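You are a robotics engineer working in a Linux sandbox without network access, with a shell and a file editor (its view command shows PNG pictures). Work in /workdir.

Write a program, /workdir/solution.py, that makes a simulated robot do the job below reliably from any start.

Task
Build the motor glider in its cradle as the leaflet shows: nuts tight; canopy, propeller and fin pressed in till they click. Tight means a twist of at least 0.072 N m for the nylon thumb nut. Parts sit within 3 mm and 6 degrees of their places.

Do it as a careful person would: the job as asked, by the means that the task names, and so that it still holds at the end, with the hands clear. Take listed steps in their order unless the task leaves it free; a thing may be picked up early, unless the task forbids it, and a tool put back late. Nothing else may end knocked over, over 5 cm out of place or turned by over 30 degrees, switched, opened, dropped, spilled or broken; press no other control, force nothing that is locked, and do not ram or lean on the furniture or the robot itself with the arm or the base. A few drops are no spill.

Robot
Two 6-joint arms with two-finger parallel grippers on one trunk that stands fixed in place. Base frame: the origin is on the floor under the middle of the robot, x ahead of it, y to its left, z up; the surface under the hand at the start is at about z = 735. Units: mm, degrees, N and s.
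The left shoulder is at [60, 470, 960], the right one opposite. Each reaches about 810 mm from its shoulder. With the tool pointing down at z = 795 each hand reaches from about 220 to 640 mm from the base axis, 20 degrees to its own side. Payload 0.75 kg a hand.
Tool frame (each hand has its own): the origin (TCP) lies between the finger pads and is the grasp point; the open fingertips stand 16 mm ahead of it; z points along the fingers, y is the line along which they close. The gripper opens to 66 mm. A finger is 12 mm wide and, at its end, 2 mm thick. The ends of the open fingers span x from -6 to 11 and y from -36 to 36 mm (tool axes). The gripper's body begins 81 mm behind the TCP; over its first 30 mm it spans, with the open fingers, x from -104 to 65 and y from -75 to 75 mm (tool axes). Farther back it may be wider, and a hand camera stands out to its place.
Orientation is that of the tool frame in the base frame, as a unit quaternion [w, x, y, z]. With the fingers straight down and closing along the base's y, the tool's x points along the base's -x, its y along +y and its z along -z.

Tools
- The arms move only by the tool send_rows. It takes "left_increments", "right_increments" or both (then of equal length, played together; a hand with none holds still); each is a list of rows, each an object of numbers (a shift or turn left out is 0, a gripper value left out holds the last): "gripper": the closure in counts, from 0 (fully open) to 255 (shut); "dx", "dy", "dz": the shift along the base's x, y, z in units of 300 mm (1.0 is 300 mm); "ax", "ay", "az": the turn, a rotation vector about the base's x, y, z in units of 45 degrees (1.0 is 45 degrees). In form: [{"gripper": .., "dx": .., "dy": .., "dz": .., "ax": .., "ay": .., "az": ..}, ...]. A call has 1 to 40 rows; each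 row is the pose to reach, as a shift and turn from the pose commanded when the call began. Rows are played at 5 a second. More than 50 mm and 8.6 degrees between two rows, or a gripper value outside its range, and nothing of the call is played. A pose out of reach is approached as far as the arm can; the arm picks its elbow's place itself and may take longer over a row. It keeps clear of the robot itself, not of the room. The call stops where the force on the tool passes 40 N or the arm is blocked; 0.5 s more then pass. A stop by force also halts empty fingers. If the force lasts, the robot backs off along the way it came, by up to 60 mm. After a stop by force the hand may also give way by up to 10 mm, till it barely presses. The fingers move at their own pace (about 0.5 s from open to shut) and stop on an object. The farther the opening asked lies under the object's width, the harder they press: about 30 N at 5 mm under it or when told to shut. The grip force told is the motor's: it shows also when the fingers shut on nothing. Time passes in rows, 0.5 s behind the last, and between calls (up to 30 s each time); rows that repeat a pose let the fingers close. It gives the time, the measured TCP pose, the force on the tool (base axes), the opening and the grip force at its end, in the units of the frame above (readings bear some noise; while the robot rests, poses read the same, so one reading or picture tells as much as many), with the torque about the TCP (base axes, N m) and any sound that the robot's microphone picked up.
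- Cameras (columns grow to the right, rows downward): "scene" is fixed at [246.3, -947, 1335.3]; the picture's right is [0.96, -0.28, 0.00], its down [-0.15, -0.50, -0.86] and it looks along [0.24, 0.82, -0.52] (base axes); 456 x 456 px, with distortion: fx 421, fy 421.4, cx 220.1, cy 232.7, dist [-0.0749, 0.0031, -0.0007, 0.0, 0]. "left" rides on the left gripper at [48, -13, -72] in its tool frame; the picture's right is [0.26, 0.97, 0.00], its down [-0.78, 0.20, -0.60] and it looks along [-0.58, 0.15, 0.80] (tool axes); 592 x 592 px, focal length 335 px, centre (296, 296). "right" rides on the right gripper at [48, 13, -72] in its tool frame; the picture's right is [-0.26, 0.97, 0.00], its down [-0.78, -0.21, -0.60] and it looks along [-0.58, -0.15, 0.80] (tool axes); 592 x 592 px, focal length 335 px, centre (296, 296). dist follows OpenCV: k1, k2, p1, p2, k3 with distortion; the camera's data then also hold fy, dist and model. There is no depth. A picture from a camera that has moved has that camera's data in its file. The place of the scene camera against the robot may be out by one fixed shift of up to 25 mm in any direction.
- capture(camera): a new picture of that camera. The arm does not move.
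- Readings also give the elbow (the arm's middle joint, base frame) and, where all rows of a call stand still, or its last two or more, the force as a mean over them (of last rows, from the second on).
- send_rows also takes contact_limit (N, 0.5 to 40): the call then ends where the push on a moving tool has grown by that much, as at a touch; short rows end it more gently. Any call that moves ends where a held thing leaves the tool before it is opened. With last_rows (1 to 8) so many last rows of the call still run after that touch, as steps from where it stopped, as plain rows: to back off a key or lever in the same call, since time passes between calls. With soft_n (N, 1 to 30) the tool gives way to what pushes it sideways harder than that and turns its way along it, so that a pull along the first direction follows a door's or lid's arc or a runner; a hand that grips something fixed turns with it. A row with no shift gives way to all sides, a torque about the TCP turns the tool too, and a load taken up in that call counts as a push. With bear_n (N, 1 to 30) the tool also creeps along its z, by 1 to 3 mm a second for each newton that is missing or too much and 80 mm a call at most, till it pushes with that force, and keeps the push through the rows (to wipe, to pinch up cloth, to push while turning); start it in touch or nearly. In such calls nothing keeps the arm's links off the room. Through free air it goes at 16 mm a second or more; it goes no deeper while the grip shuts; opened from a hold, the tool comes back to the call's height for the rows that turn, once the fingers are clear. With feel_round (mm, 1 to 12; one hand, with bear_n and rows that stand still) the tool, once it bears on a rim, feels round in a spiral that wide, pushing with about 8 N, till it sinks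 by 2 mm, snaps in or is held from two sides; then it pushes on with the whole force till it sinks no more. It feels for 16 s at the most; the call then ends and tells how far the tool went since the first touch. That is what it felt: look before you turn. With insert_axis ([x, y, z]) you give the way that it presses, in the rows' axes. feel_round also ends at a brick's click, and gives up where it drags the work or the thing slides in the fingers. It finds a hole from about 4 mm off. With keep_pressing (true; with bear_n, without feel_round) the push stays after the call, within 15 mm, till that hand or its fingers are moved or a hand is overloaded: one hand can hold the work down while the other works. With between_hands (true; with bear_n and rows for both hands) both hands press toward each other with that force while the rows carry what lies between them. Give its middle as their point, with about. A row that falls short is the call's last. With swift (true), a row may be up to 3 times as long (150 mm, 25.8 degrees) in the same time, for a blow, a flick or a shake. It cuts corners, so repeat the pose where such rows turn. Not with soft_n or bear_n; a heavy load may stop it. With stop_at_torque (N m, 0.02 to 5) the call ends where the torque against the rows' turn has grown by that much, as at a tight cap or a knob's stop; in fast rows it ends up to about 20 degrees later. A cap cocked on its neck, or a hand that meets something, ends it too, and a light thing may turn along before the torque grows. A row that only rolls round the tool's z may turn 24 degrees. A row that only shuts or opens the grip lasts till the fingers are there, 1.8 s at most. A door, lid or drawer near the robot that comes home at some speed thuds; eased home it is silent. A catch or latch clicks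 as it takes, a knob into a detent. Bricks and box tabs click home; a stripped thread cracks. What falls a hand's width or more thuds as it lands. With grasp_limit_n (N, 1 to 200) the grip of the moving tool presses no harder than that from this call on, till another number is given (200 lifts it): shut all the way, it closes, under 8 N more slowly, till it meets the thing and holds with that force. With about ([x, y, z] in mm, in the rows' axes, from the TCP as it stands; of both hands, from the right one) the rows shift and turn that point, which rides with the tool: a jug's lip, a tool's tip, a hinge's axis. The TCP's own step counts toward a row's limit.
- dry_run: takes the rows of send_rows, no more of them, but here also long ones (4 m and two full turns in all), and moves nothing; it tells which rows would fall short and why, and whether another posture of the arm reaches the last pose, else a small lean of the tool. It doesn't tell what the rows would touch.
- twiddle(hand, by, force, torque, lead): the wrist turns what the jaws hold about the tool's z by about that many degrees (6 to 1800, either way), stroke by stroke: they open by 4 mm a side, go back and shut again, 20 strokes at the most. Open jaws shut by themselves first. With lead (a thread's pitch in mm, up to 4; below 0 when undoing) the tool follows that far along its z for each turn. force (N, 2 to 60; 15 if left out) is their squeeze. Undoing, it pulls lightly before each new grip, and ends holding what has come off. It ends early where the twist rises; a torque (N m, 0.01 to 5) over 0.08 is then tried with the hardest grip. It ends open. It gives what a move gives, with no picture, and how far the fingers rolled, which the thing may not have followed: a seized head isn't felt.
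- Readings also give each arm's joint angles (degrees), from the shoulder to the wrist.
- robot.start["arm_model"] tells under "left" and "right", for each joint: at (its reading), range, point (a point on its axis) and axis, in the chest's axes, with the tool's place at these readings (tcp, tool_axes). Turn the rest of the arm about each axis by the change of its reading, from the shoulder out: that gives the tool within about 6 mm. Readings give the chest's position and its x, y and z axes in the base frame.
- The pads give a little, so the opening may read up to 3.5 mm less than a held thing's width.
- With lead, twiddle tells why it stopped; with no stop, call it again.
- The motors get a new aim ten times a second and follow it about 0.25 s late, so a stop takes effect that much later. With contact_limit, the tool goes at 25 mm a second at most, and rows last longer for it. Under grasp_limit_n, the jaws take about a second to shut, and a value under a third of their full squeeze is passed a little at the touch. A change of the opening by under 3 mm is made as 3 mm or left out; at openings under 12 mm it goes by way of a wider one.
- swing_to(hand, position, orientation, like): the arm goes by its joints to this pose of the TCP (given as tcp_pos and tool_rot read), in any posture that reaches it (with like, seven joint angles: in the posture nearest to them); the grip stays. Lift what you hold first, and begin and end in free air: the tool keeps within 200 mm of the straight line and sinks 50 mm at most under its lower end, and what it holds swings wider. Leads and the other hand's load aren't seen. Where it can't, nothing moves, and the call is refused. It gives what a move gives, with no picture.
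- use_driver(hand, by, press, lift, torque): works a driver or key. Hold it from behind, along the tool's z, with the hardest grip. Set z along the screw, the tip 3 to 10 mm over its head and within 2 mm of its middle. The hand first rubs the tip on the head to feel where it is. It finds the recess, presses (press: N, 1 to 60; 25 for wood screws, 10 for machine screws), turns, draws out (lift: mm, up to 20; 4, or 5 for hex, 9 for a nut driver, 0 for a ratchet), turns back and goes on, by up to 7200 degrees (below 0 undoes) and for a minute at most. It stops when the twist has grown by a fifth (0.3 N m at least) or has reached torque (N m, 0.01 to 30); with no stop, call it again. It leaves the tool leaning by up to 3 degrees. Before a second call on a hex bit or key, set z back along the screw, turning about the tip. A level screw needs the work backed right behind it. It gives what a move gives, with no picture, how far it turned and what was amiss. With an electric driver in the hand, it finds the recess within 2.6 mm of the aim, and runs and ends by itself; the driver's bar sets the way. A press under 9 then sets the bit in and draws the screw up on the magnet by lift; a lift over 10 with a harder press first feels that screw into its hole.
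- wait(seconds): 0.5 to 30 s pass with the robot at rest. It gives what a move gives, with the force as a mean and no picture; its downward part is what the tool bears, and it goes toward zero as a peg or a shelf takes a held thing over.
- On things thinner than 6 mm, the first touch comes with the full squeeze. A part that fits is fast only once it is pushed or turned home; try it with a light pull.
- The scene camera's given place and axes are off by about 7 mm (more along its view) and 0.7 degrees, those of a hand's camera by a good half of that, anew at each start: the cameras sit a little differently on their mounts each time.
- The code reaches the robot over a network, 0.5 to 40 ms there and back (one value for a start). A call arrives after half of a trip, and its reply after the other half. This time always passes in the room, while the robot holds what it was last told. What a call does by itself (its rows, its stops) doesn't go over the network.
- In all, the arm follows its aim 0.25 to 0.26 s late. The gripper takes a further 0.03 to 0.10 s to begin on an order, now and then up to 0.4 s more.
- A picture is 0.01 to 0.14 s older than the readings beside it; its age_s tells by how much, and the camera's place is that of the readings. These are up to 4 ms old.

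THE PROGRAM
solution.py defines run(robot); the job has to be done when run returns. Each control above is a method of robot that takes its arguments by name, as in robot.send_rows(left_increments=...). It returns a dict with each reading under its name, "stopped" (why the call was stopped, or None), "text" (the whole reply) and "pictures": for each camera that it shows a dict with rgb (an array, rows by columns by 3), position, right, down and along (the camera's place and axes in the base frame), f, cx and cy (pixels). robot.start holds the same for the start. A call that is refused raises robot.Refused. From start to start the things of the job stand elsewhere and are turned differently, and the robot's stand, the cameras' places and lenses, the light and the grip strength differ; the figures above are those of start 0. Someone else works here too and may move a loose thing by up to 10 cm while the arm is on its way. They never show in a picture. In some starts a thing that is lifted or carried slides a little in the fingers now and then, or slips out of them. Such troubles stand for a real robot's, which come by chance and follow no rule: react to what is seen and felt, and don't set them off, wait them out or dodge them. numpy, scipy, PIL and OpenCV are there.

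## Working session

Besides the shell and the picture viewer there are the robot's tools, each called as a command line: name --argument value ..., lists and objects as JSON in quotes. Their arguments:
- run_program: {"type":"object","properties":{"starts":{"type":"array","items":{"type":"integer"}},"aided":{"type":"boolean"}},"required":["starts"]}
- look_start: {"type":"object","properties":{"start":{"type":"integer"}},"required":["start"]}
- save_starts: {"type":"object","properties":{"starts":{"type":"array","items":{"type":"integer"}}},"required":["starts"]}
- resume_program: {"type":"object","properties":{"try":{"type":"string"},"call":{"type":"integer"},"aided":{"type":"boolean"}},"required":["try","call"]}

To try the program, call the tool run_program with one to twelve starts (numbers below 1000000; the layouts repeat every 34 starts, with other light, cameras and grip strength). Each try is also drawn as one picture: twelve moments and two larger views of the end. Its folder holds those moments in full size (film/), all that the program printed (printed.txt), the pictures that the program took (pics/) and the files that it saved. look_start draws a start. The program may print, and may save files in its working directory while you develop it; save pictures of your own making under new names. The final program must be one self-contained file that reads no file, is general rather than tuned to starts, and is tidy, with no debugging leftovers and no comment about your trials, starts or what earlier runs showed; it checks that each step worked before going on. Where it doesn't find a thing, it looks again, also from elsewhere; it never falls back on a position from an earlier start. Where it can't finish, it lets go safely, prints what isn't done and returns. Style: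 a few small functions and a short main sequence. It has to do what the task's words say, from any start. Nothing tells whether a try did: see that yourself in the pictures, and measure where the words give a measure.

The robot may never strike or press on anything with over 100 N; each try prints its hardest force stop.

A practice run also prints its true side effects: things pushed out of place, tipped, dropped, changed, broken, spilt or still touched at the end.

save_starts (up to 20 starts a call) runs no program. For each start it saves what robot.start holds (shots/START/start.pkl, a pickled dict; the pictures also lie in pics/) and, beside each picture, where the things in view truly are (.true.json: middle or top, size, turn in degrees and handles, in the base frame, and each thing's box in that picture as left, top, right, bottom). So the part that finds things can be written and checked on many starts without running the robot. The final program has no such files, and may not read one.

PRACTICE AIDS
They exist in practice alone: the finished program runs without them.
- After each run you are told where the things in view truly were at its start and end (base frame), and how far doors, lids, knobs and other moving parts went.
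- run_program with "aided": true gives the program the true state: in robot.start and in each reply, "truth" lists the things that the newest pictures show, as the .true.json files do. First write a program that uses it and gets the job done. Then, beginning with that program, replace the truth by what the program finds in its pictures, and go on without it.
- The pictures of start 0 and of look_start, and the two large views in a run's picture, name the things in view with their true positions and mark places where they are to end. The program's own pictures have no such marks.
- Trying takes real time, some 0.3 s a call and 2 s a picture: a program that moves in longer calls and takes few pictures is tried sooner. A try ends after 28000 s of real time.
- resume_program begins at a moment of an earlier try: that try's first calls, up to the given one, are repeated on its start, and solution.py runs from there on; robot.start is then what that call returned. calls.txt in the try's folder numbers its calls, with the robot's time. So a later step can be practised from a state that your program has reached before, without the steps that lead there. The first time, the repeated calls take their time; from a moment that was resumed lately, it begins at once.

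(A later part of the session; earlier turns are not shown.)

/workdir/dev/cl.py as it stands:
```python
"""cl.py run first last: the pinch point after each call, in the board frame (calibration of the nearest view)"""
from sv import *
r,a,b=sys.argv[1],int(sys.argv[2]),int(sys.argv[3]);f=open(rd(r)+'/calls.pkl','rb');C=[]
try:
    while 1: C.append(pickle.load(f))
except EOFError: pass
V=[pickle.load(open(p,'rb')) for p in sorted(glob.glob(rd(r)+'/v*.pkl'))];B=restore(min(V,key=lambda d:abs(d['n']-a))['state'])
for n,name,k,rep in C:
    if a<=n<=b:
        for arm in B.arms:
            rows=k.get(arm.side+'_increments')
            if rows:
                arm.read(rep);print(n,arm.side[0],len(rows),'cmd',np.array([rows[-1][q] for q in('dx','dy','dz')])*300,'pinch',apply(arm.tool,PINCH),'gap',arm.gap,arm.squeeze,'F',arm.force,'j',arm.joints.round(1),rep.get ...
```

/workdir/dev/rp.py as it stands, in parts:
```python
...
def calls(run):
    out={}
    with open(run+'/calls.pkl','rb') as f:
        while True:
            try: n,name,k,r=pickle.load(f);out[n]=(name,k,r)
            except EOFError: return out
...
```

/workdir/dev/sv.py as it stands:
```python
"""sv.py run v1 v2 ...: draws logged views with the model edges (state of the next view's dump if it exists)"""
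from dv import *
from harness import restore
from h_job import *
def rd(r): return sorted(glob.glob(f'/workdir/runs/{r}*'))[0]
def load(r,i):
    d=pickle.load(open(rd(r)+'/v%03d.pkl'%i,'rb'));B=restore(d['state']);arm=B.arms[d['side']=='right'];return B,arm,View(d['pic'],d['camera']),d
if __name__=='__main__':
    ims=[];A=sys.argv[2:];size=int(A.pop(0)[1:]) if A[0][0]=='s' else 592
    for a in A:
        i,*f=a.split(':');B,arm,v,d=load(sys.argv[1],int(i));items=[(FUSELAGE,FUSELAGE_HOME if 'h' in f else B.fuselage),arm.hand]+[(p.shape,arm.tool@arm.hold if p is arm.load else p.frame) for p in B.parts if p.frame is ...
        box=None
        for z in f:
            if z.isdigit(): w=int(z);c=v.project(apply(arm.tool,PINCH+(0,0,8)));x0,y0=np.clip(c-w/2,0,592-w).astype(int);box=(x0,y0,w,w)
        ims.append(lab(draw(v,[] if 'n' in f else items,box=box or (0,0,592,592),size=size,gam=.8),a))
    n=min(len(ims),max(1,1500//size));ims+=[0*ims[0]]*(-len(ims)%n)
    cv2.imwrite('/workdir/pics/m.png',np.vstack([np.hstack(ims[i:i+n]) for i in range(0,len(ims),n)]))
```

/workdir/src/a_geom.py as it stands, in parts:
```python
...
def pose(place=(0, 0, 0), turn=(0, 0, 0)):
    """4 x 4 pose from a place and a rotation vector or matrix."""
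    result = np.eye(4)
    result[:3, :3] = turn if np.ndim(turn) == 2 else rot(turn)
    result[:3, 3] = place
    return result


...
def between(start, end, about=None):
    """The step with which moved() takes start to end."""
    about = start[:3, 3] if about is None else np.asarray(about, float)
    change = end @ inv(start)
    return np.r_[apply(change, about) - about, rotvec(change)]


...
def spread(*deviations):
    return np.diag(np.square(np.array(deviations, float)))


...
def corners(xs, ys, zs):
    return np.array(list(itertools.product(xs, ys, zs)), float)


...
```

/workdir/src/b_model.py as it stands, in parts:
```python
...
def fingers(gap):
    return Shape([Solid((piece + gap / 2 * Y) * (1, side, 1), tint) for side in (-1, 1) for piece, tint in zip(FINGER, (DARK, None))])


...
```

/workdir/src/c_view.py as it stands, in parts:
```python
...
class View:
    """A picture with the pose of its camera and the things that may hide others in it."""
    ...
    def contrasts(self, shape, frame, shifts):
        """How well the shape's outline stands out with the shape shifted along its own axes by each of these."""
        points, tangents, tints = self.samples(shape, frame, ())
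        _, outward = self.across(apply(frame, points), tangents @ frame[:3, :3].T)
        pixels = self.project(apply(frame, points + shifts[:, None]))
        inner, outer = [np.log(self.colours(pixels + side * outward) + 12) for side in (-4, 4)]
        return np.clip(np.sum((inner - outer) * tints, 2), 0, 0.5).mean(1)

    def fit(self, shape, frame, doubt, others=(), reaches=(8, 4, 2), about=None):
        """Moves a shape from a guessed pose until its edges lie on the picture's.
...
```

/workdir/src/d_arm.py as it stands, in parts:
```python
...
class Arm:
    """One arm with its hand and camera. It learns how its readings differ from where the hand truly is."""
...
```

```bash
cd /workdir/dev; python sv.py 042_start74 s500 8 9 10 11 13 14; cp ../pics/m.png ../pics/m1.png; python sv.py 042_start68 s500 20 21; cp ../pics/m.png ../pics/m2.png;  python sv.py 042_start88 s500 19; python - <<'E'
import cv2,numpy as np
a,b,c=[cv2.imread('/workdir/pics/'+n) for n in('m1.png','m2.png','m.png')]
cv2.imwrite('/workdir/pics/m.png',np.vstack([a,np.hstack([b,c])]))
E
```

```text
(no output)
```

View /workdir/pics/m.png

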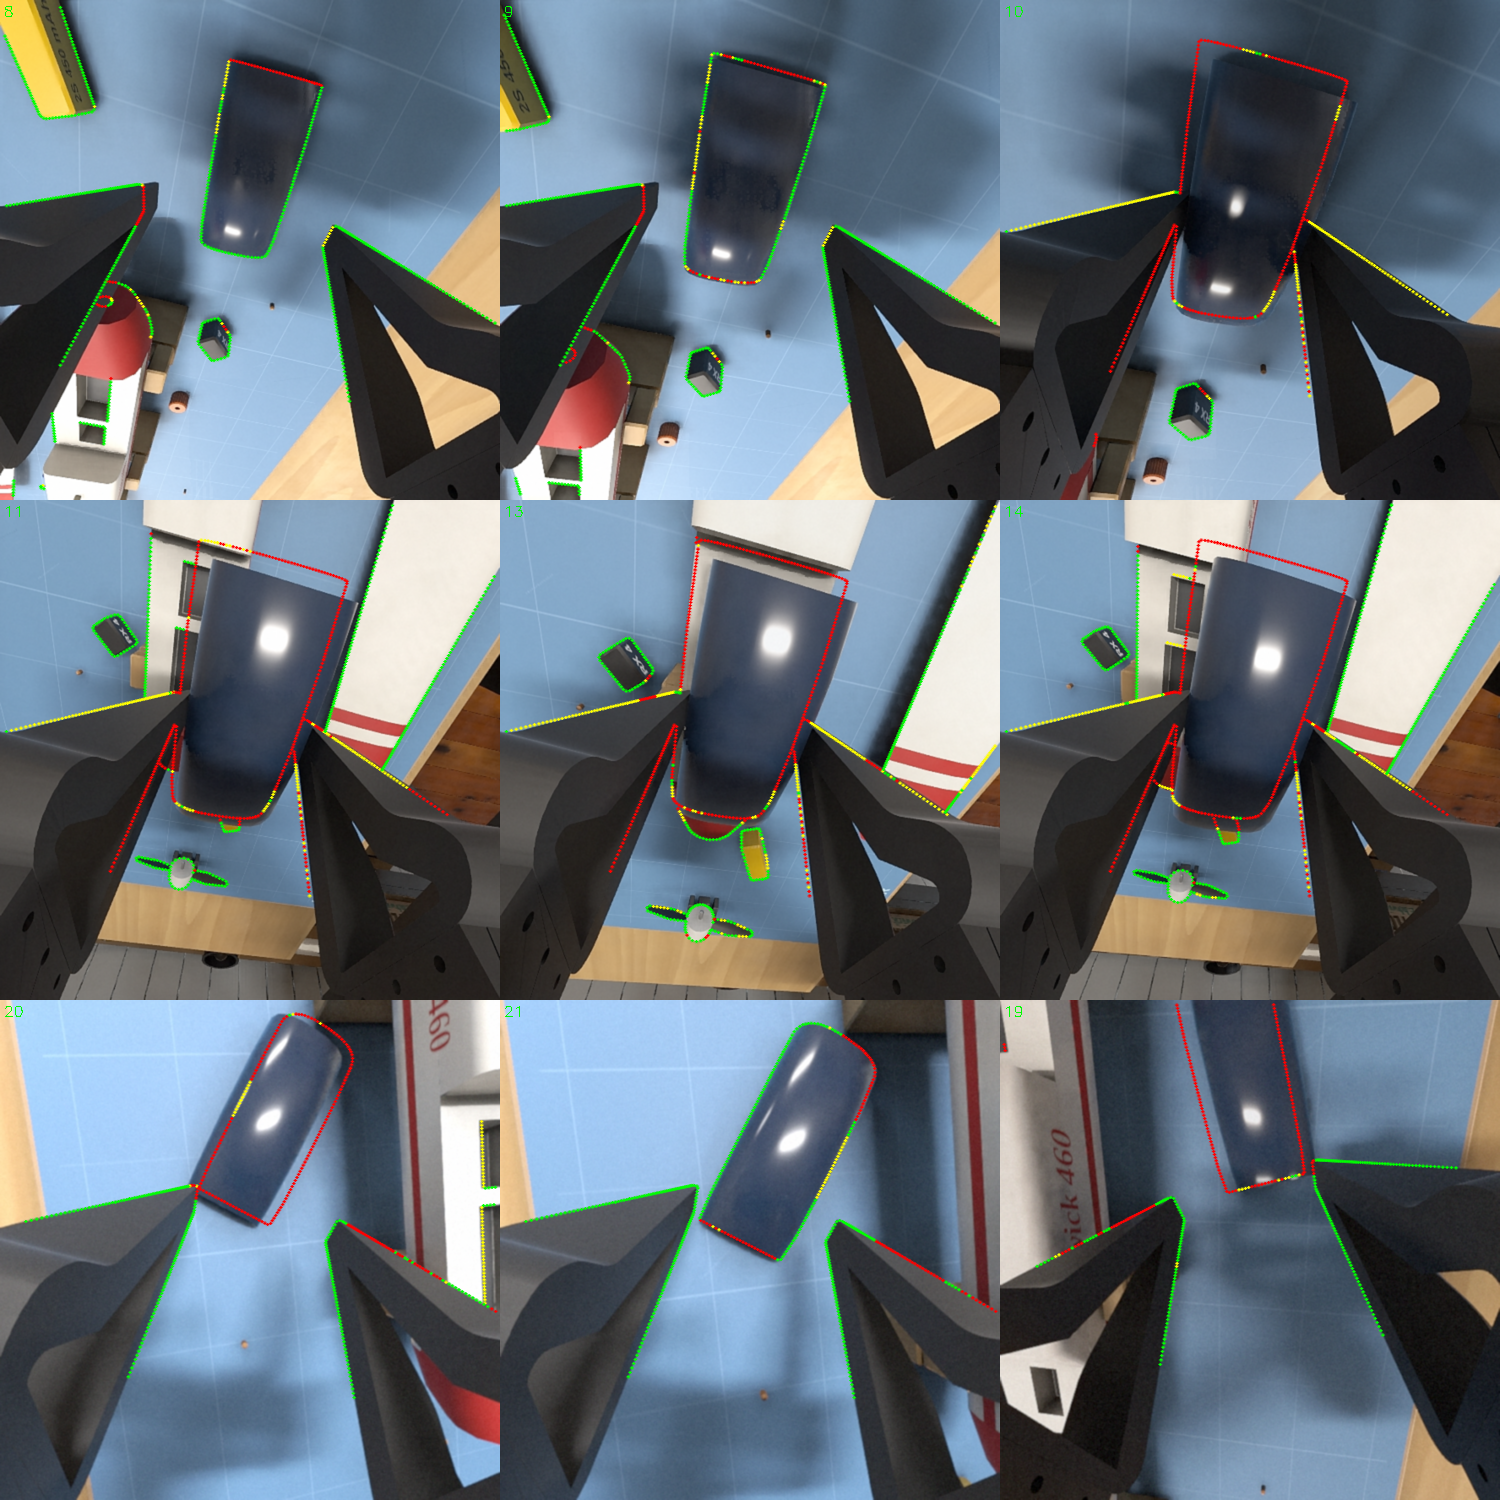

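```bash
cd /workdir; grep fingers runs/042_start74/log.txt; grep -h fingers runs/042_start{68,88,37,42,59}/log.txt | awk '{printf "%s/%s ", $5,$6}'; cd dev; python sv.py 042_start74 s500 0 2 3 4 10:n:260 11:n:260
```

```text
0 0s v-1 fingers 218 242 [-6.18 -3.85 -0.31 -0.45 0.01 -1.63]
0 0s v0 fingers 264 266 [ 4.23 5.74 -5.18 -0.18 -0.19 0.2 ]
3 7s v1 fingers 214 241 [-0.03 -0.05 0.03 -0.22 0. -0.18]
5 10s v2 fingers 57 232 [-0.17 0.18 -0.53 0.17 -0.07 0.11]
7 12s v3 fingers 220 241 [-0. 0. 0.02 -0.05 0.01 -0.02]
9 15s v4 fingers 266 266 [ 0.01 0.02 -0.03 -0.07 -0.02 -0.02]
11 18s v5 fingers 264 267 [ 0. 0.03 -0.02 0.06 -0.08 -0.08]
13 20s v6 fingers 264 266 [-0.01 -0.05 0.03 0.03 0.07 0.1 ]
231/241 252/253 233/241 229/231 240/241 250/253 245/250 252/253 233/241 230/231 248/253 249/250 240/241 231/231 239/241 246/252 240/249 251/252 215/227 233/234 227/227 193/206 227/227 232/234 199/209 232/234 207/234 227/227 190/206 233/234 207/209 227/227 200/206 233/234 208/209 218/220 221/221 198/220 195/197 215/221 220/221 199/199 221/221 215/221 191/197 222/222 250/258 221/222 252/258 234/259 257/257 220/222 198/198 220/222 256/257 240/258 217/222 239/243 240/242 240/243 227/231 239/242 241/242 228/228 239/243 213/241 241/243 229/231 242/242 
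```

View /workdir/pics/m.png

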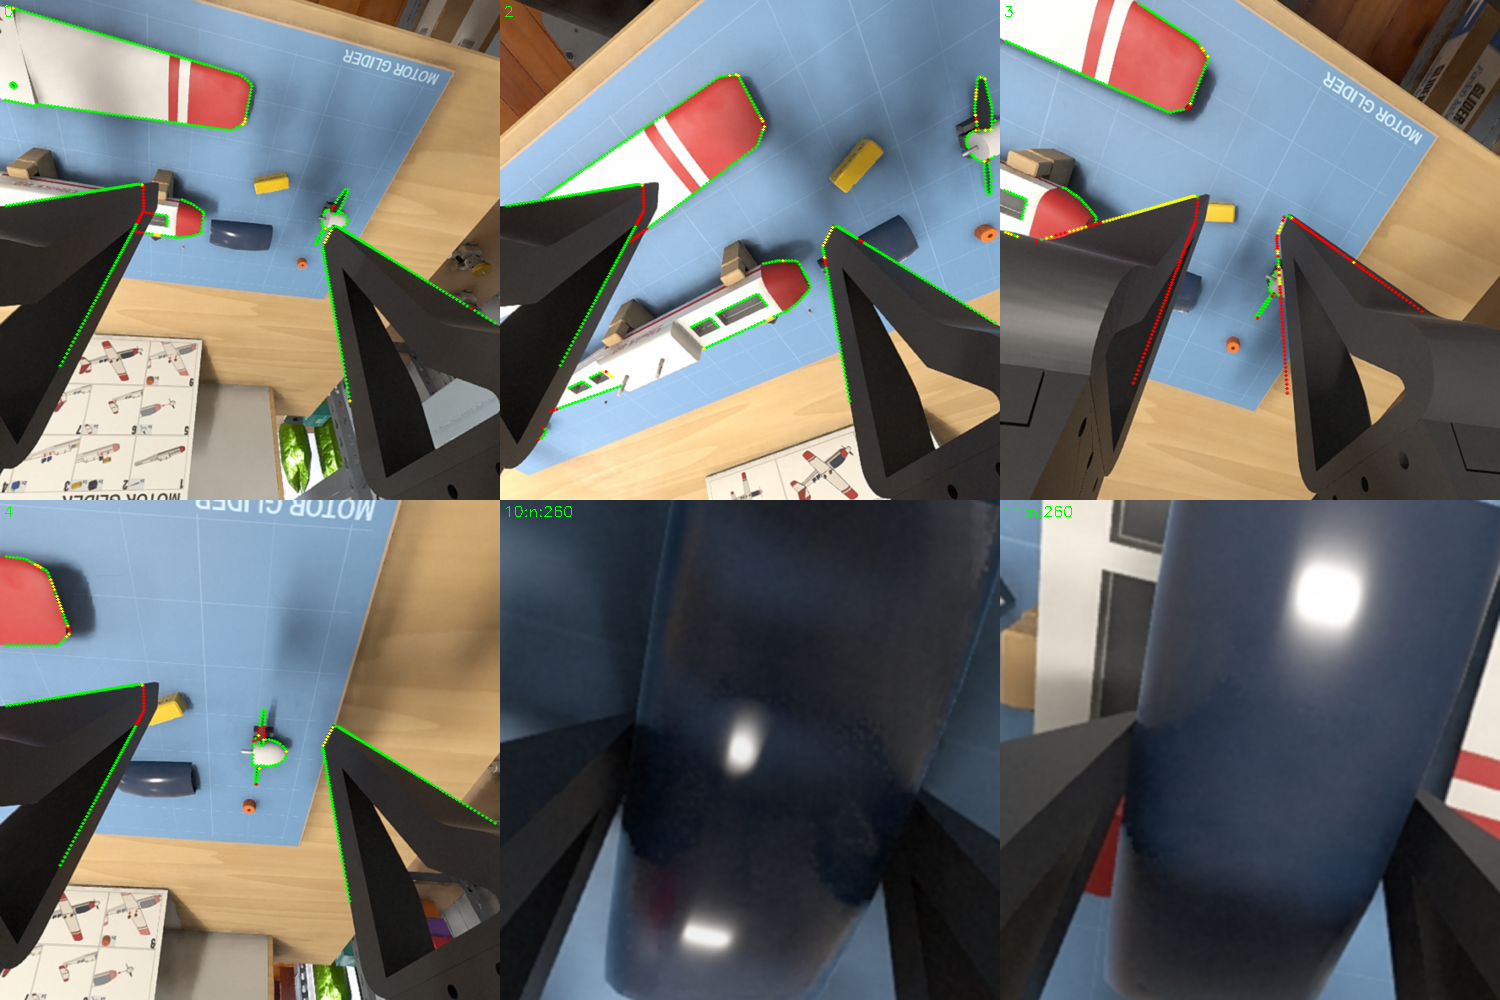

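```bash
cd /workdir/dev; cat > t9.py <<'E'
from sv import *
from d_arm import *
def nominal(side):
    class R: start=pickle.load(open('/workdir/shots/0/start.pkl','rb'))
    return Arm(R,side).mount
def multi(pic,mount,gap,k=6):
    view, shape, doubt = View(pic, mount), fingers(gap), spread(4, 4, 4, 0.4, 0.4, 0.4)
    shifts = corners(*3 * [np.linspace(-7.5, 7.5, 11)])
    sc=view.contrasts(shape, pose(), shifts);out=[]
    for i in range(k):
        b=shifts[sc.argmax()];sc[norm(shifts-b,axis=1)<3]=-1
        out.append(view.fit(shape, pose(b), doubt, reaches=(6, 4, 2)))
    return out
N={s:nominal(s) for s in('left','right')}
for i in(0,2,3,4):
    B,arm,v,d=load('042_start74',i);t=time.time()
    o=multi(d['pic'],N[d['side']],arm.gap);print(i,round(time.time()-t,2),[(f[2],f[3]) for f in o],between(pose(),max(o,key=quality)[0]))
bad=0
for k in range(34):
    st=pickle.load(open(f'/workdir/shots/{k}/start.pkl','rb'))
    for s in N:
        o=multi(st['pictures'][s],N[s],66);b=max(o,key=quality)
        if b is not o[0] and b[2]-o[0][2]>5 or b[2]<.93*b[3]: print(k,s,[(f[2],f[3]) for f in o],between(pose(),b[0]))
E
python t9.py
```

```text
0 0.13 [(216, 217), (217, 217), (218, 242), (219, 258), (217, 258), (217, 217)] [-8.38 -1.07  6.92  0.2  -0.16  0.23]
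2 0.11 [(211, 217), (214, 242), (211, 217), (234, 258), (234, 258), (211, 217)] [-8.39 -1.07  6.94  0.19 -0.18  0.21]
3 0.12 [(184, 198), (184, 198), (185, 198), (202, 225), (205, 227), (169, 274)] [-8.56 -1.02  7.31  0.13 -0.29  0.31]
4 0.11 [(215, 217), (221, 242), (215, 217), (215, 217), (228, 258), (227, 258)] [-8.38 -1.06  6.94  0.19 -0.17  0.24]
0 left [(221, 238), (216, 263), (221, 238), (221, 238), (180, 280), (221, 238)] [1.14 0.79 2.15 0.09 0.16 0.71]
```

```bash
cd /workdir/dev; python sv.py 042_start59 s500 17 18:n 19:n; cp ../pics/m.png ../pics/m1.png; python sv.py 042_start37 s500 15 17:n 18:n; cp ../pics/m.png ../pics/m2.png;  python sv.py 042_start42 s500 17:n 18:n 20; python - <<'E'
import cv2,numpy as np
a,b,c=[cv2.imread('/workdir/pics/'+n) for n in('m1.png','m2.png','m.png')]
cv2.imwrite('/workdir/pics/m.png',np.vstack([a,b,c]))
E
python cl.py 042_start37 43 56 | cut -c1-200;  python cl.py 042_start59 53 62 | cut -c1-200
```

```text
43 r 6 cmd [ 0.11 -0.29 35.  ] pinch [-81.18  -3.33  37.31] gap 18.0 32.7 F [ 1.3  2.5 -1.3] j [51.1 59.5 42.5 10.1 88.  48. ]  
44 r 21 cmd [89.8  -3.62 93.39] pinch [ -8.65  12.03 184.87] gap 17.5 31.4 F [-1.  -1.2  0.3] j [ 47.6  59.8  13.4   7.5 100.3 102.3]  
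46 r 20 cmd [ 26.   -14.18 -69.23] pinch [ 18.91  -4.22 120.3 ] gap 17.5 30.9 F [-0.8 -0.1  1.1] j [ 44.7  56.4  32.8   8.   84.7 133.1]  
47 r 13 cmd [ 1.45 -0.27 -4.55] pinch [ 20.96  -4.73 115.19] gap 17.5 31.0 F [ 0.7 -0.5  1.1] j [ 44.5  60.   26.4   8.   88.8 133.1]  
49 r 12 cmd [ -4.9   -1.21 -18.76] pinch [16.39 -7.17 98.1 ] gap 17.5 30.7 F [0.  0.6 3. ] j [ 44.5  58.4  32.8   8.6  84.7 132.6]  
51 r 12 cmd [-0.46  1.86 -2.38] pinch [13.75 -4.8  94.81] gap 17.5 31.1 F [-0.4 -0.5  2.4] j [ 45.4  63.3  23.4   6.8  91.2 133.6]  
53 r 3 cmd [  0.99  -0.15 -17.88] pinch [15.78 -3.6  87.58] gap 17.5 31.4 F [-3.1 -2.5 10.8] j [ 45.4  64.   23.6   6.7  90.1 133.4]  
54 r 1 cmd [ 0.91  1.45 10.58] pinch [15.98 -3.07 88.08] gap 17.5 30.7 F [-3.1 -3.   5.2] j [ 45.4  64.5  22.5   6.8  90.7 133.4]  
55 r 6 cmd [-10.82 -11.45   3.7 ] pinch [  3.53 -15.76  87.82] gap 17.5 31.4 F [-1.6 -1.7  6.9] j [ 45.3  67.7  15.9   6.8  99.4 134. ]  
56 r 4 cmd [-19.22   9.45  41.99] pinch [-14.45  -7.99 120.37] gap 0.0 25.7 F [-1.9 -1.1 -0.5] j [ 47.4  53.4  37.8   5.9  87.8 135.6]  stopped in row 3 (right hand): the held thing left the tool; the
54 l 12 cmd [ -0.47  -0.23 -12.46] pinch [ 16.19  -3.47 102.42] gap 17.4 32.8 F [0.1 1.2 2.9] j [ -46.5   54.7   40.3   -4.3   78.2 -135.3]  
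55 l 11 cmd [-0.33 -0.23 -0.1 ] pinch [16.31 -2.36 99.76] gap 17.4 33.2 F [ 1.3 -0.5  1.8] j [ -46.6   55.1   39.8   -3.9   78.7 -135.5]  
57 l 12 cmd [-0.76  1.19 -3.51] pinch [16.29 -1.6  98.91] gap 17.4 33.1 F [-0.3  0.1  3.8] j [ -46.5   54.5   41.2   -4.    77.6 -135.3]  
59 l 3 cmd [ -2.22   4.41 -20.03] pinch [15.97 -1.75 87.93] gap 17.4 33.1 F [ 2.2 -0.8  7.6] j [ -46.3   53.1   46.4   -5.    72.4 -134.1]  
60 l 1 cmd [ 1.52 -4.21  8.63] pinch [16.07 -1.85 87.43] gap 17.4 32.4 F [-0.7  0.7  5.3] j [ -46.3   53.1   46.3   -5.    72.4 -134.1]  
61 l 6 cmd [ 0.21 -0.1  29.99] pinch [ 12.29  -2.93 102.09] gap 17.4 33.0 F [ 3.2 -2.5  3. ] j [ -46.6   53.1   43.5   -4.9   76.3 -134.6]  
62 l 3 cmd [ 2.92  4.03 30.57] pinch [  9.65  -0.39 104.82] gap 0.0 25.9 F [-0.3  0.7 -0.1] j [ -46.5   53.    43.    -4.9   77.9 -134.6]  stopped in row 1 (left hand): the held thing left the tool; t
```

View /workdir/pics/m.png

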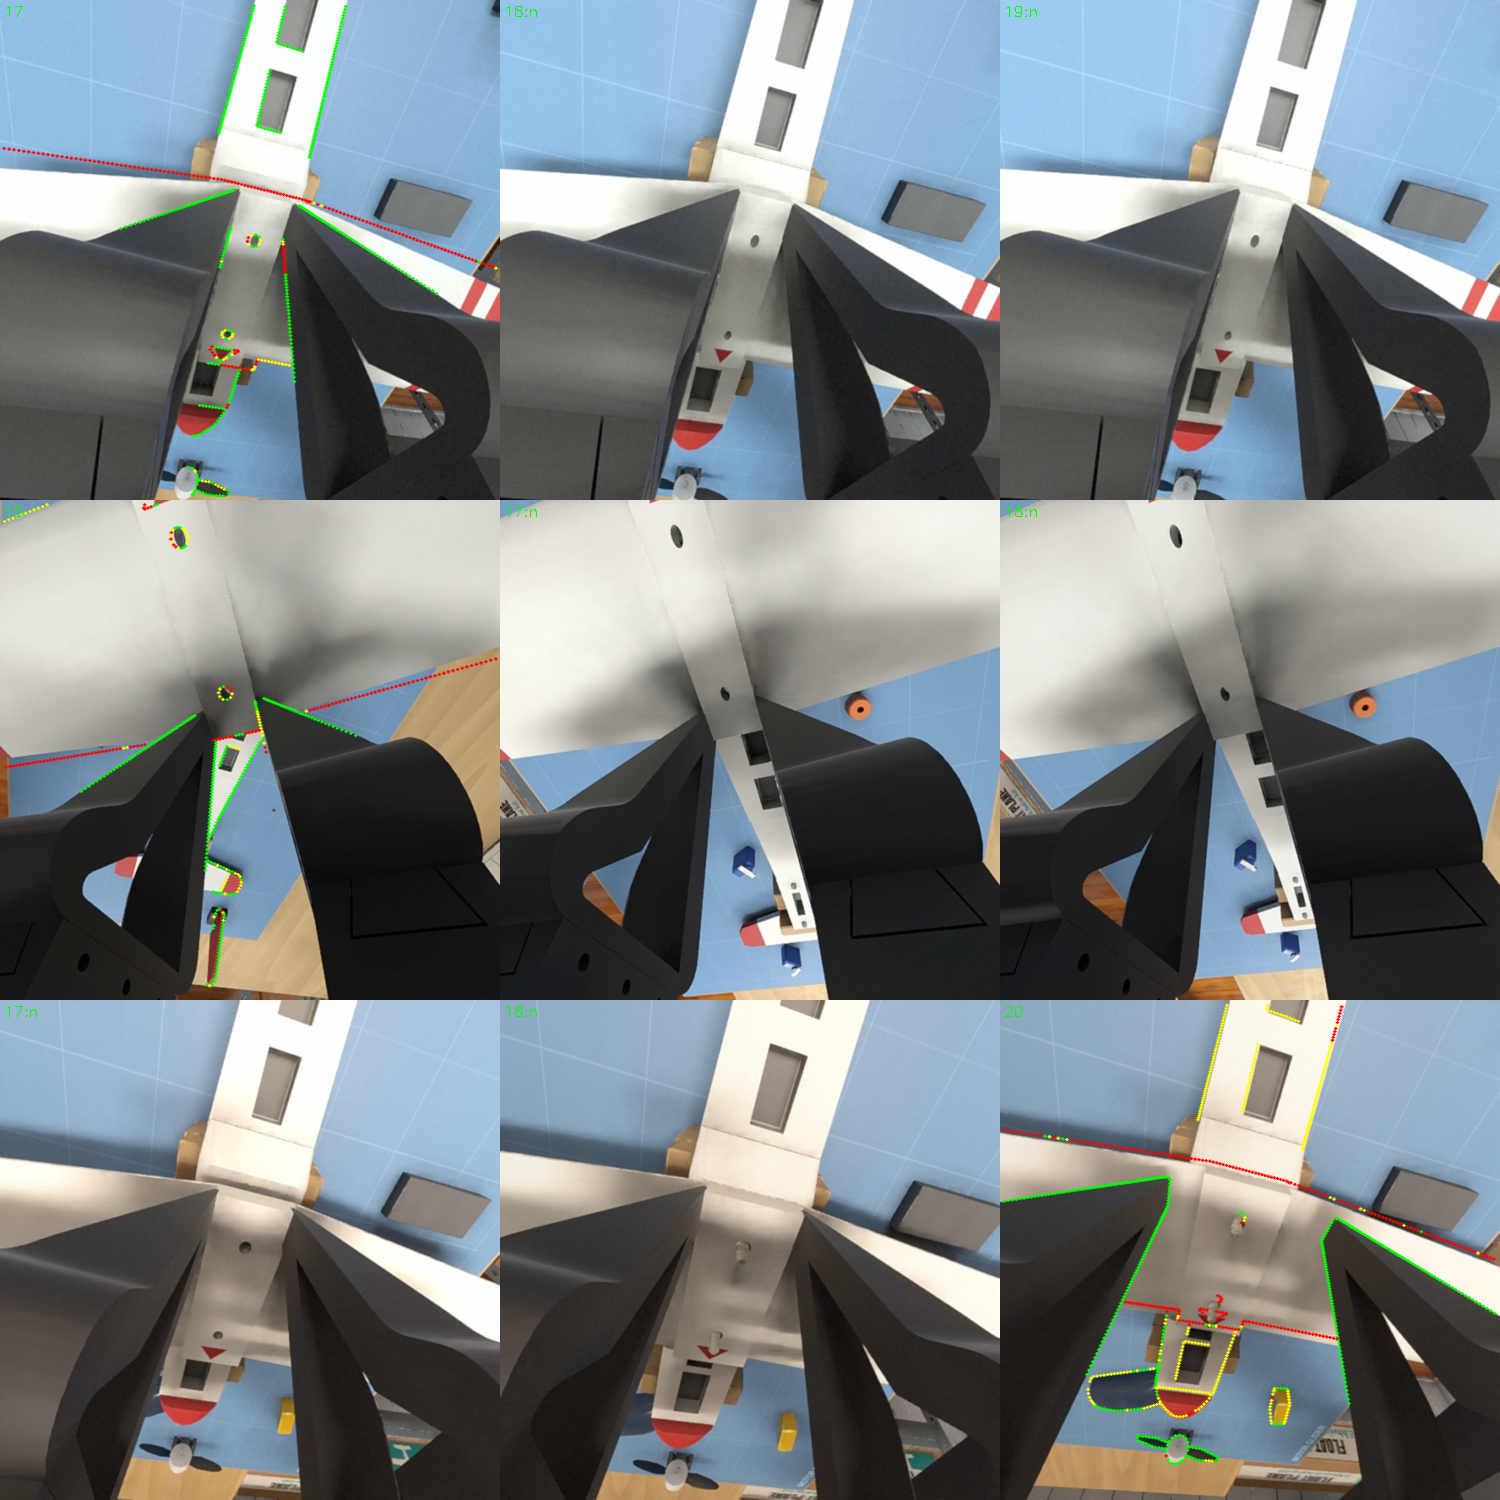

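```bash
cd /workdir; for s in 43 35; do echo "== $s"; W=135 dev/lg 042_start$s 300 | grep -v -E 'squares|TRUTH|rehearsed|size|no grid|arrived|glider |load .* \[\(|CHECKPOINT over' ; done; grep -A12 'TROUBLE\|!!' runs/042_start43/log.txt | cut -c1-200 | head -30
```

```text
== 43
13 v7 CHECKPOINT seen 13
20 v8 post right 19.80 [ 0.29 0.33 -1. 0.01 -0.01 0.2 ]
21 v8 stroke [([-99.43, 8.25, -0.15, 0.23, -0.5 , 1.48])] [-0.7 4.7 1.2]
30 v11 board [([450.39, -4.24, 753. ]), ([449.24, -2.93, 747.36])] [(1.8486074815273477), (1.8092173235518028)]
30 v11 CHECKPOINT pulled 30
32 v11 PLAN servo right 49 True 5.00 5.00 [ 15. -39. 54.]
34 v12 measure servo 45 60 [-0.78 0.16 0.01 -0.01 0.02 0.46]
37 v13 measure servo 69 79 [-0.05 -0.02 0.02 -0.04 0.02 0.55]
40 v13 gripped 20.80 29.90 22 [-1.79 -0.44 -1.32] [-0.8 0.7 2.5]
46 v15 offset 39.42 [ 0.2 -1.32 0. ] [-0.99 3.01 -0.13]
49 v16 offset 16.56 [-0.03 -0.79 0. ] [-0.09 0.09 -0.1 ]
50 v16 peck -0.63 [ 0.25 -0.17 0. ] [ 0. -0.1 0.8]
51 v17 offset 2.54 [-0.01 0.27 0. ] [-0.64 0.02 -0.02]
52 v17 push 2 -1.06 [-0.21 0.09 0. ] [2.9 2.5 6.3]
54 v17 TR [('fuselage', [15.9, -4.3, 67.0], (0.0), 0, [33.0, 100.0]), ('servo', [15.3, -40.3, 65.0], (0.0), 1, [52.0, 78.0]), ('servo',
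57 v18 TR [('fuselage', [15.9, -4.3, 67.0], (0.0), 0, [34.0, 100.0]), ('servo', [15.3, -40.3, 66.0], (0.0), 0, [53.0, 79.0]), ('servo',
58 v19 pinch [ 13.34 -40.73 62.12] 28.80
60 v19 TR [('fuselage', [14.9, -4.3, 68.0], (0.0), 0, [36.0, 100.0]), ('servo', [15.3, -40.3, 67.0], (0.0), 0, [54.0, 80.0]), ('servo',
61 v20 seated servo [(42, 52), (43, 52)] [-0.64 -0.17 -0.42 2.41 0.96 -0.74]
61 v20 CHECKPOINT done2 61
62 v20 PLAN servo right 49 True 5.00 5.02 [ 15.44 -71.58 53.92]
64 v21 measure servo 47 54 [-0.37 0.68 -0. 0.01 -0.02 0.01]
66 v22 measure servo 56 75 [ 0.17 -0.12 -0.02 0.05 0.04 0.04]
70 v22 gripped 20.80 30.10 22 [-1.34 0.66 0.28] [-0.8 0.5 2.1]
74 v24 offset 35.94 [ 1.49 -3.2 0. ] [-0.07 2.71 -0.52]
77 v25 offset 17.32 [0.26 0.49 0. ] [-0.04 -0.54 -0.2 ]
78 v25 peck -0.24 [-0.15 -0.99 0. ] [-0.8 0.2 1. ]
79 v26 offset 3.07 [ 0.28 -0.77 0. ] [-0.31 -1.43 -0.04]
80 v26 push 2 -0.56 [-0.43 -0.51 0. ] [-0.8 -1.3 1.5]
82 v26 TR [('fuselage', [14.9, -4.3, 67.0], (0.0), 0, [34.0, 100.0]), ('servo', [15.3, -40.3, 66.0], (0.0), 0, [53.0, 79.0]), ('servo',
85 v27 TR [('fuselage', [14.9, -4.3, 68.0], (0.0), 0, [36.0, 100.0]), ('servo', [15.3, -40.3, 67.0], (0.0), 0, [54.0, 80.0]), ('servo',
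86 v28 pinch [ 13.46 -73.45 67.51] 28.80
88 v28 TR [('fuselage', [14.9, -4.3, 68.0], (0.0), 0, [36.0, 100.0]), ('servo', [15.3, -40.3, 67.0], (0.0), 0, [54.0, 80.0]), ('servo',
89 v29 seated servo [(47, 55), (49, 54)] [-0.87 -0.15 -0.14 0.94 -0.17 0.81]
89 v29 CHECKPOINT done3 89
103 v31 !! stopped in row 13 (right hand): the force on the tool passed its limit at 40 N (the readings are from after the stop); the c
103 v31 stroke [([ 9.1 , -2.31, 0.52, -0.37, -0.02, -0.22]), ([ 7.46, 0.44, 0.28, -0.06, -0.21, -0.21])] [ 1.1 -1.1 -0.1]
115 v35 board [([452.65, -4.42, 753.08]), ([452.13, -2.82, 747.66])] [(1.9440354288435582), (1.658293935858544)]
128 v37 !! stopped in row 13 (right hand): the force on the tool passed its limit at 40 N (the readings are from after the stop); the c
128 v37 stroke [([ 9.8 , -3.88, 0.95, -0.75, 0.14, -0.11]), ([ 8.56, -0.59, -0. , 0.31, -0.24, -0.44])] [-1.4 0.1 4.3]
140 v41 board [([456.26, -4. , 753.13]), ([454.99, -2.37, 747.68])] [(2.0701836451662188), (1.868228276846548)]
153 v43 stroke [([96.99, -3.25, -0.29, -0.16, -0. , -0.53]), ([100.29, -0.51, -0.93, -0.17, -0.27, -0.77])] [-2. -0.4 3.5]
165 v47 board [([548.58, 0.08, 753.18]), ([548.5 , 1.82, 748.29])] [(2.4641607441349884), (2.449655479480051)]
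== 35
13 v7 CHECKPOINT seen 13
20 v8 post right 19.80 [ 0.28 0.6 0.33 0.07 -0.07 -0. ]
21 v8 stroke [([-44.5 , 2.87, -0.45, 0.05, -0.42, 0.67])] [2.7 3.8 0.5]
34 v13 board [([462.22, -64.54, 750.49]), ([454.89, -62.5 , 749.22])] [(0.20315447977870024), (0.4242753918246456)]
34 v13 CHECKPOINT pulled 34
36 v13 PLAN battery left 24 True 5.00 5.00 [ 15. 136. 54.]
38 v14 measure battery 75 75 [ 0.14 0.12 -0.05 0.04 0.06 -0.62]
41 v15 measure battery 76 92 [ 0.06 -0.01 -0.05 -0.04 -0.07 0.13]
45 v15 gripped 15.10 24.30 16 [-1.2 0.13 -0.61] [-3. 2.9 -0.2]
49 v17 offset 47.06 [ 2.57 -4.75 0. ] [ 0.62 -0.97 -0.48]
54 v18 offset 15.31 [-0.88 -0.15 0. ] [-0.19 0.01 -0.05]
55 v18 peck -0.50 [-1.37 0.64 0. ] [-0.7 1.5 0.4]
56 v19 offset 1.95 [-1.29 0.68 0. ] [ 0.32 -0.16 -0.24]
57 v19 push 2 -0.84 [-1.11 -0.62 0. ] [-0.6 1.8 2.4]
59 v19 TR [('fuselage', [16.0, -3.0, 68.0], (0.0), 0, [35.0, 100.0]), ('battery', [15.0, 136.0, 64.0], (180.0), 5, [53.0, 74.0])]
62 v20 TR [('fuselage', [16.0, -3.0, 68.0], (0.0), 0, [36.0, 100.0]), ('battery', [16.0, 136.0, 64.0], (180.0), 0, [54.0, 74.0])]
63 v21 pinch [ 14.76 136.44 67.49] 29.90
65 v21 TR [('fuselage', [16.0, -3.0, 68.0], (0.0), 0, [36.0, 100.0]), ('battery', [16.0, 136.0, 64.0], (180.0), 0, [54.0, 74.0])]
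66 v22 seated battery [(70, 70), (69, 69)] [-0.03 -0.51 -0.98 -0.75 -0.33 -0.31]
66 v22 CHECKPOINT done0 66
67 v22 PLAN receiver left 32 True 25.00 25.01 [15.76 96.08 54.22]
69 v23 measure receiver 31 39 [ 0.52 -0.37 -0.02 -0.01 0.01 0.28]
72 v24 measure receiver 38 52 [ 0.13 0.02 -0.03 -0.01 0.02 0.04]
79 v24 gripped 13.00 25.30 14 [ 0.82 -1.63 -0.15] [-4.9 1.9 1.4]
83 v26 offset 53.74 [ 5.76 41.63 0. ] [-1.24 1.01 -0.28]
86 v27 offset 17.70 [-0.4 0.64 0. ] [-0.02 0.02 0.07]
87 v27 peck -0.97 [-0.23 -0.06 0. ] [-0.4 0.6 0.6]
88 v28 offset 2.65 [ 0.09 -0.02 0. ] [ 0.08 0.17 -0.12]
89 v28 push 2 0.07 [ 0.92 -0.64 0. ] [1.2 0.5 2.2]
91 v28 TR [('fuselage', [16.0, -3.0, 68.0], (0.0), 0, [36.0, 100.0]), ('receiver', [16.0, 96.0, 64.0], (180.0), 1, [53.0, 74.0])]
94 v29 TR [('fuselage', [16.0, -3.0, 68.0], (0.0), 0, [36.0, 100.0]), ('receiver', [16.0, 96.0, 64.0], (180.0), 0, [54.0, 74.0])]
95 v30 pinch [17.35 96.61 68.68] 28.10
97 v30 TR [('fuselage', [16.0, -3.0, 68.0], (0.0), 0, [36.0, 100.0]), ('receiver', [16.0, 96.0, 64.0], (180.0), 0, [54.0, 74.0])]
98 v31 seated receiver [(38, 40), (38, 40)] [ 0.46 -0.24 0.17 0.23 -0.73 -0.22]
98 v31 CHECKPOINT done1 98
112 v33 stroke [([46.05, -3.85, 0.4 , -0.02, 0.23, -0.29]), ([48.11, -0.71, -0.96, 0.24, -0.13, -0.39])] [-7.5 0.1 11. ]
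126 v38 board [([504.91, -64.61, 748.14]), ([497.42, -62.82, 748.41])] [(0.5705294573418319), (0.6491157879931726)]
103 184s v31 !! stopped in row 13 (right hand): the force on the tool passed its limit at 40 N (the readings are from after the stop); the commanded pose is now the measured one {}
103 184s v31 stroke [array([ 9.1 , -2.31, 0.52, -0.37, -0.02, -0.22]), array([ 7.46, 0.44, 0.28, -0.06, -0.21, -0.21])] [ 1.1 -1.1 -0.1]
109 192s v31 fingers 227 252 [ 0.15 -0.05 -0.38 0.05 0.07 -0.04]
109 192s v31 look l no grid
111 195s v32 fingers 224 231 [-0.06 0.02 0.15 -0.06 -0.09 0.04]
111 195s v32 look l new [ 6.27 -0.66 0.04 0.05 -0.11 -0.09] res [-0.05 -0.02 -0.01 0.01 -0.01 -0. ]
111 195s v33 squares [190, 50, 57, 64, 42]
113 199s v33 fingers 255 256 [ 0.02 0.01 -0.05 0.02 -0. 0.01]
113 199s v33 look r no grid
115 202s v34 fingers 253 256 [-0.06 -0. 0.16 0.05 -0.09 -0.08]
115 202s v34 look r new [ 6.43 -1.04 -0.36 0.06 -0.07 0.19] res [-0.06 -0.07 -0.02 0.01 -0.01 -0. ]
115 202s v35 squares [178, 46, 62, 42, 62]
115 202s v35 board [array([452.65, -4.42, 753.08]), array([452.13, -2.82, 747.66])] [np.float64(1.9440354288435582), np.float64(1.658293935858544)]
--
128 236s v37 !! stopped in row 13 (right hand): the force on the tool passed its limit at 40 N (the readings are from after the stop); the commanded pose is now the measured one {}
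128 236s v37 stroke [array([ 9.8 , -3.88, 0.95, -0.75, 0.14, -0.11]), array([ 8.56, -0.59, -0. , 0.31, -0.24, -0.44])] [-1.4 0.1 4.3]
134 244s v37 fingers 229 252 [ 0.07 -0.01 -0.17 0.05 0.1 -0.04]
134 244s v37 look l no grid
136 247s v38 fingers 222 231 [-0.06 0.01 0.16 -0.06 -0.09 0.04]
136 247s v38 look l new [ 5.99 -2.35 0. 0.01 -0.08 -0.13] res [-0.06 -0. -0. 0. -0.01 -0. ]
136 247s v39 squares [187, 49, 63, 63, 43]
138 250s v39 fingers 253 256 [ 0.1 0.02 -0.27 -0.02 0.07 0.08]
138 250s v39 look r no grid
140 254s v40 fingers 254 257 [ 0.07 0.04 -0.1 0.05 -0.06 -0.06]
140 254s v40 look r new [ 5.33 -2.29 0.24 0.02 0.01 -0.16] res [ 0.01 -0.01 0.01 0. 0. -0. ]
140 254s v41 squares [180, 47, 61, 42, 66]
140 254s v41 board [array([456.26, -4. , 753.13]), array([454.99, -2.37, 747.68])] [np.float64(2.0701836451662188), np.float64(1.868228276846548)]
```

```bash
cd /workdir/dev; python cl.py 042_start43 99 103 | cut -c1-190; python cl.py 042_start43 150 153 | cut -c1-190; python - <<'E'
import pickle
f=open('/workdir/runs/042_start43/calls.pkl','rb')
while 1:
    n,name,k,r=pickle.load(f)
    if n==103: print(r['text'][:900]);break
E
python sv.py 042_start43 s500 30 31 43
```

```text
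100 r 11 cmd [  2.61   1.93 -29.27] pinch [-210.92 -422.45   17.1 ] gap 0.0 23.2 F [-0.8 -0.1  0.4] j [ 13.5   4.  152.6  -8.6  23.   12.9]  
101 r 12 cmd [ 2.81  2.35 -0.09] pinch [-206.92 -419.71   17.73] gap 0.0 23.6 F [-0.9  0.   0.2] j [ 13.6   4.2 152.   -7.6  23.   12.3]  
102 r 16 cmd [ -0.8   -0.6  -25.75] pinch [-208.65 -422.4    -8.09] gap 0.0 23.3 F [-1.5 -0.3  0.8] j [ 13.3  11.2 152.5  -9.9  15.8  14.6]  
103 l 40 cmd [105.27   4.39  -0.15] pinch [-200.53  295.89   -7.21] gap 0.0 23.4 F [ 1.1 -1.1 -0.1] j [-43.7  15.7 140.6  -6.5  19.4 -45.4]  stopped in row 13 (right hand): the force on the 
103 r 40 cmd [104.18   1.08   0.11] pinch [-201.14 -421.96   -7.83] gap 0.3 1.0 F [-1.3  2.4  6.7] j [ 13.1  11.7 151.1 -10.   16.4  14.8]  stopped in row 13 (right hand): the force on the t
150 r 11 cmd [  1.7    0.45 -29.93] pinch [-211.17 -421.28   17.38] gap 0.0 23.2 F [-0.7 -0.4  1.1] j [ 13.6   4.8 151.3  -9.1  23.9  13.5]  
151 r 12 cmd [ 3.06  1.11 -0.34] pinch [-207.08 -420.16   17.14] gap 0.0 23.3 F [-1.5  0.1  0.1] j [ 12.6   5.  151.   -6.6  23.2  10.4]  
152 r 16 cmd [ -0.68  -0.05 -25.16] pinch [-207.65 -422.36   -7.54] gap 0.0 23.4 F [-0.1  0.   1.5] j [ 12.7  11.6 151.4  -9.3  16.3  13.2]  
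153 l 40 cmd [99.49  4.52 -0.17] pinch [-112.98  295.74   -8.56] gap 0.0 23.5 F [-2.  -0.4  3.5] j [-32.2  23.3 125.2  -5.7  27.4 -35. ]  
153 r 40 cmd [98.44  1.09  0.08] pinch [-107.29 -422.86   -8.49] gap 0.0 23.8 F [0.2 0.4 1.3] j [  9.5  21.1 130.8  -8.2  27.1   9.5]  
time: 183.5
left_tcp_pos: [253.2, 275.1, 758.9]
left_tool_rot: [0.012, -0.068, 0.997, -0.041]
left_wrist_force: [1.1, -1.1, -0.1]
left_moment: [0.01, -0.06, 0.0]
left_finger_gap: 0.0
left_grip_force: 23.4
left_joint angles: [43.7, 15.7, 0.0, 140.6, 6.8, 19.4, 45.1]
left_elbow: [160.1, 374.2, 1232.9]
right_tcp_pos: [267.7, -431.8, 755.6]
right_tool_rot: [0.012, -0.069, 0.997, -0.023]
right_wrist_force: [-1.3, 2.4, 6.7]
right_moment: [0.03, 0.07, 0.07]
right_finger_gap: 0.3
right_grip_force: 1.0
right_joint angles: [13.0, 11.7, 0.0, 151.1, -9.8, 16.5, 14.5]
right_elbow: [176.2, -443.2, 1242.2]
left joints allow a turn about the tool's z of: [70.0, -50.0]
right joints allow a turn about the tool's z of: [140.0, -140.0]
chest position: [-0.2, 0.0, 960.2]
chest axes: [[1.0, 0.0, 0.0002], [0.0, 1.0, -0.0001], [-0.0002, 0.0001, 1.0]]
stops so far: 1, the hardest at 40 N
stopped in row 13 (right
```

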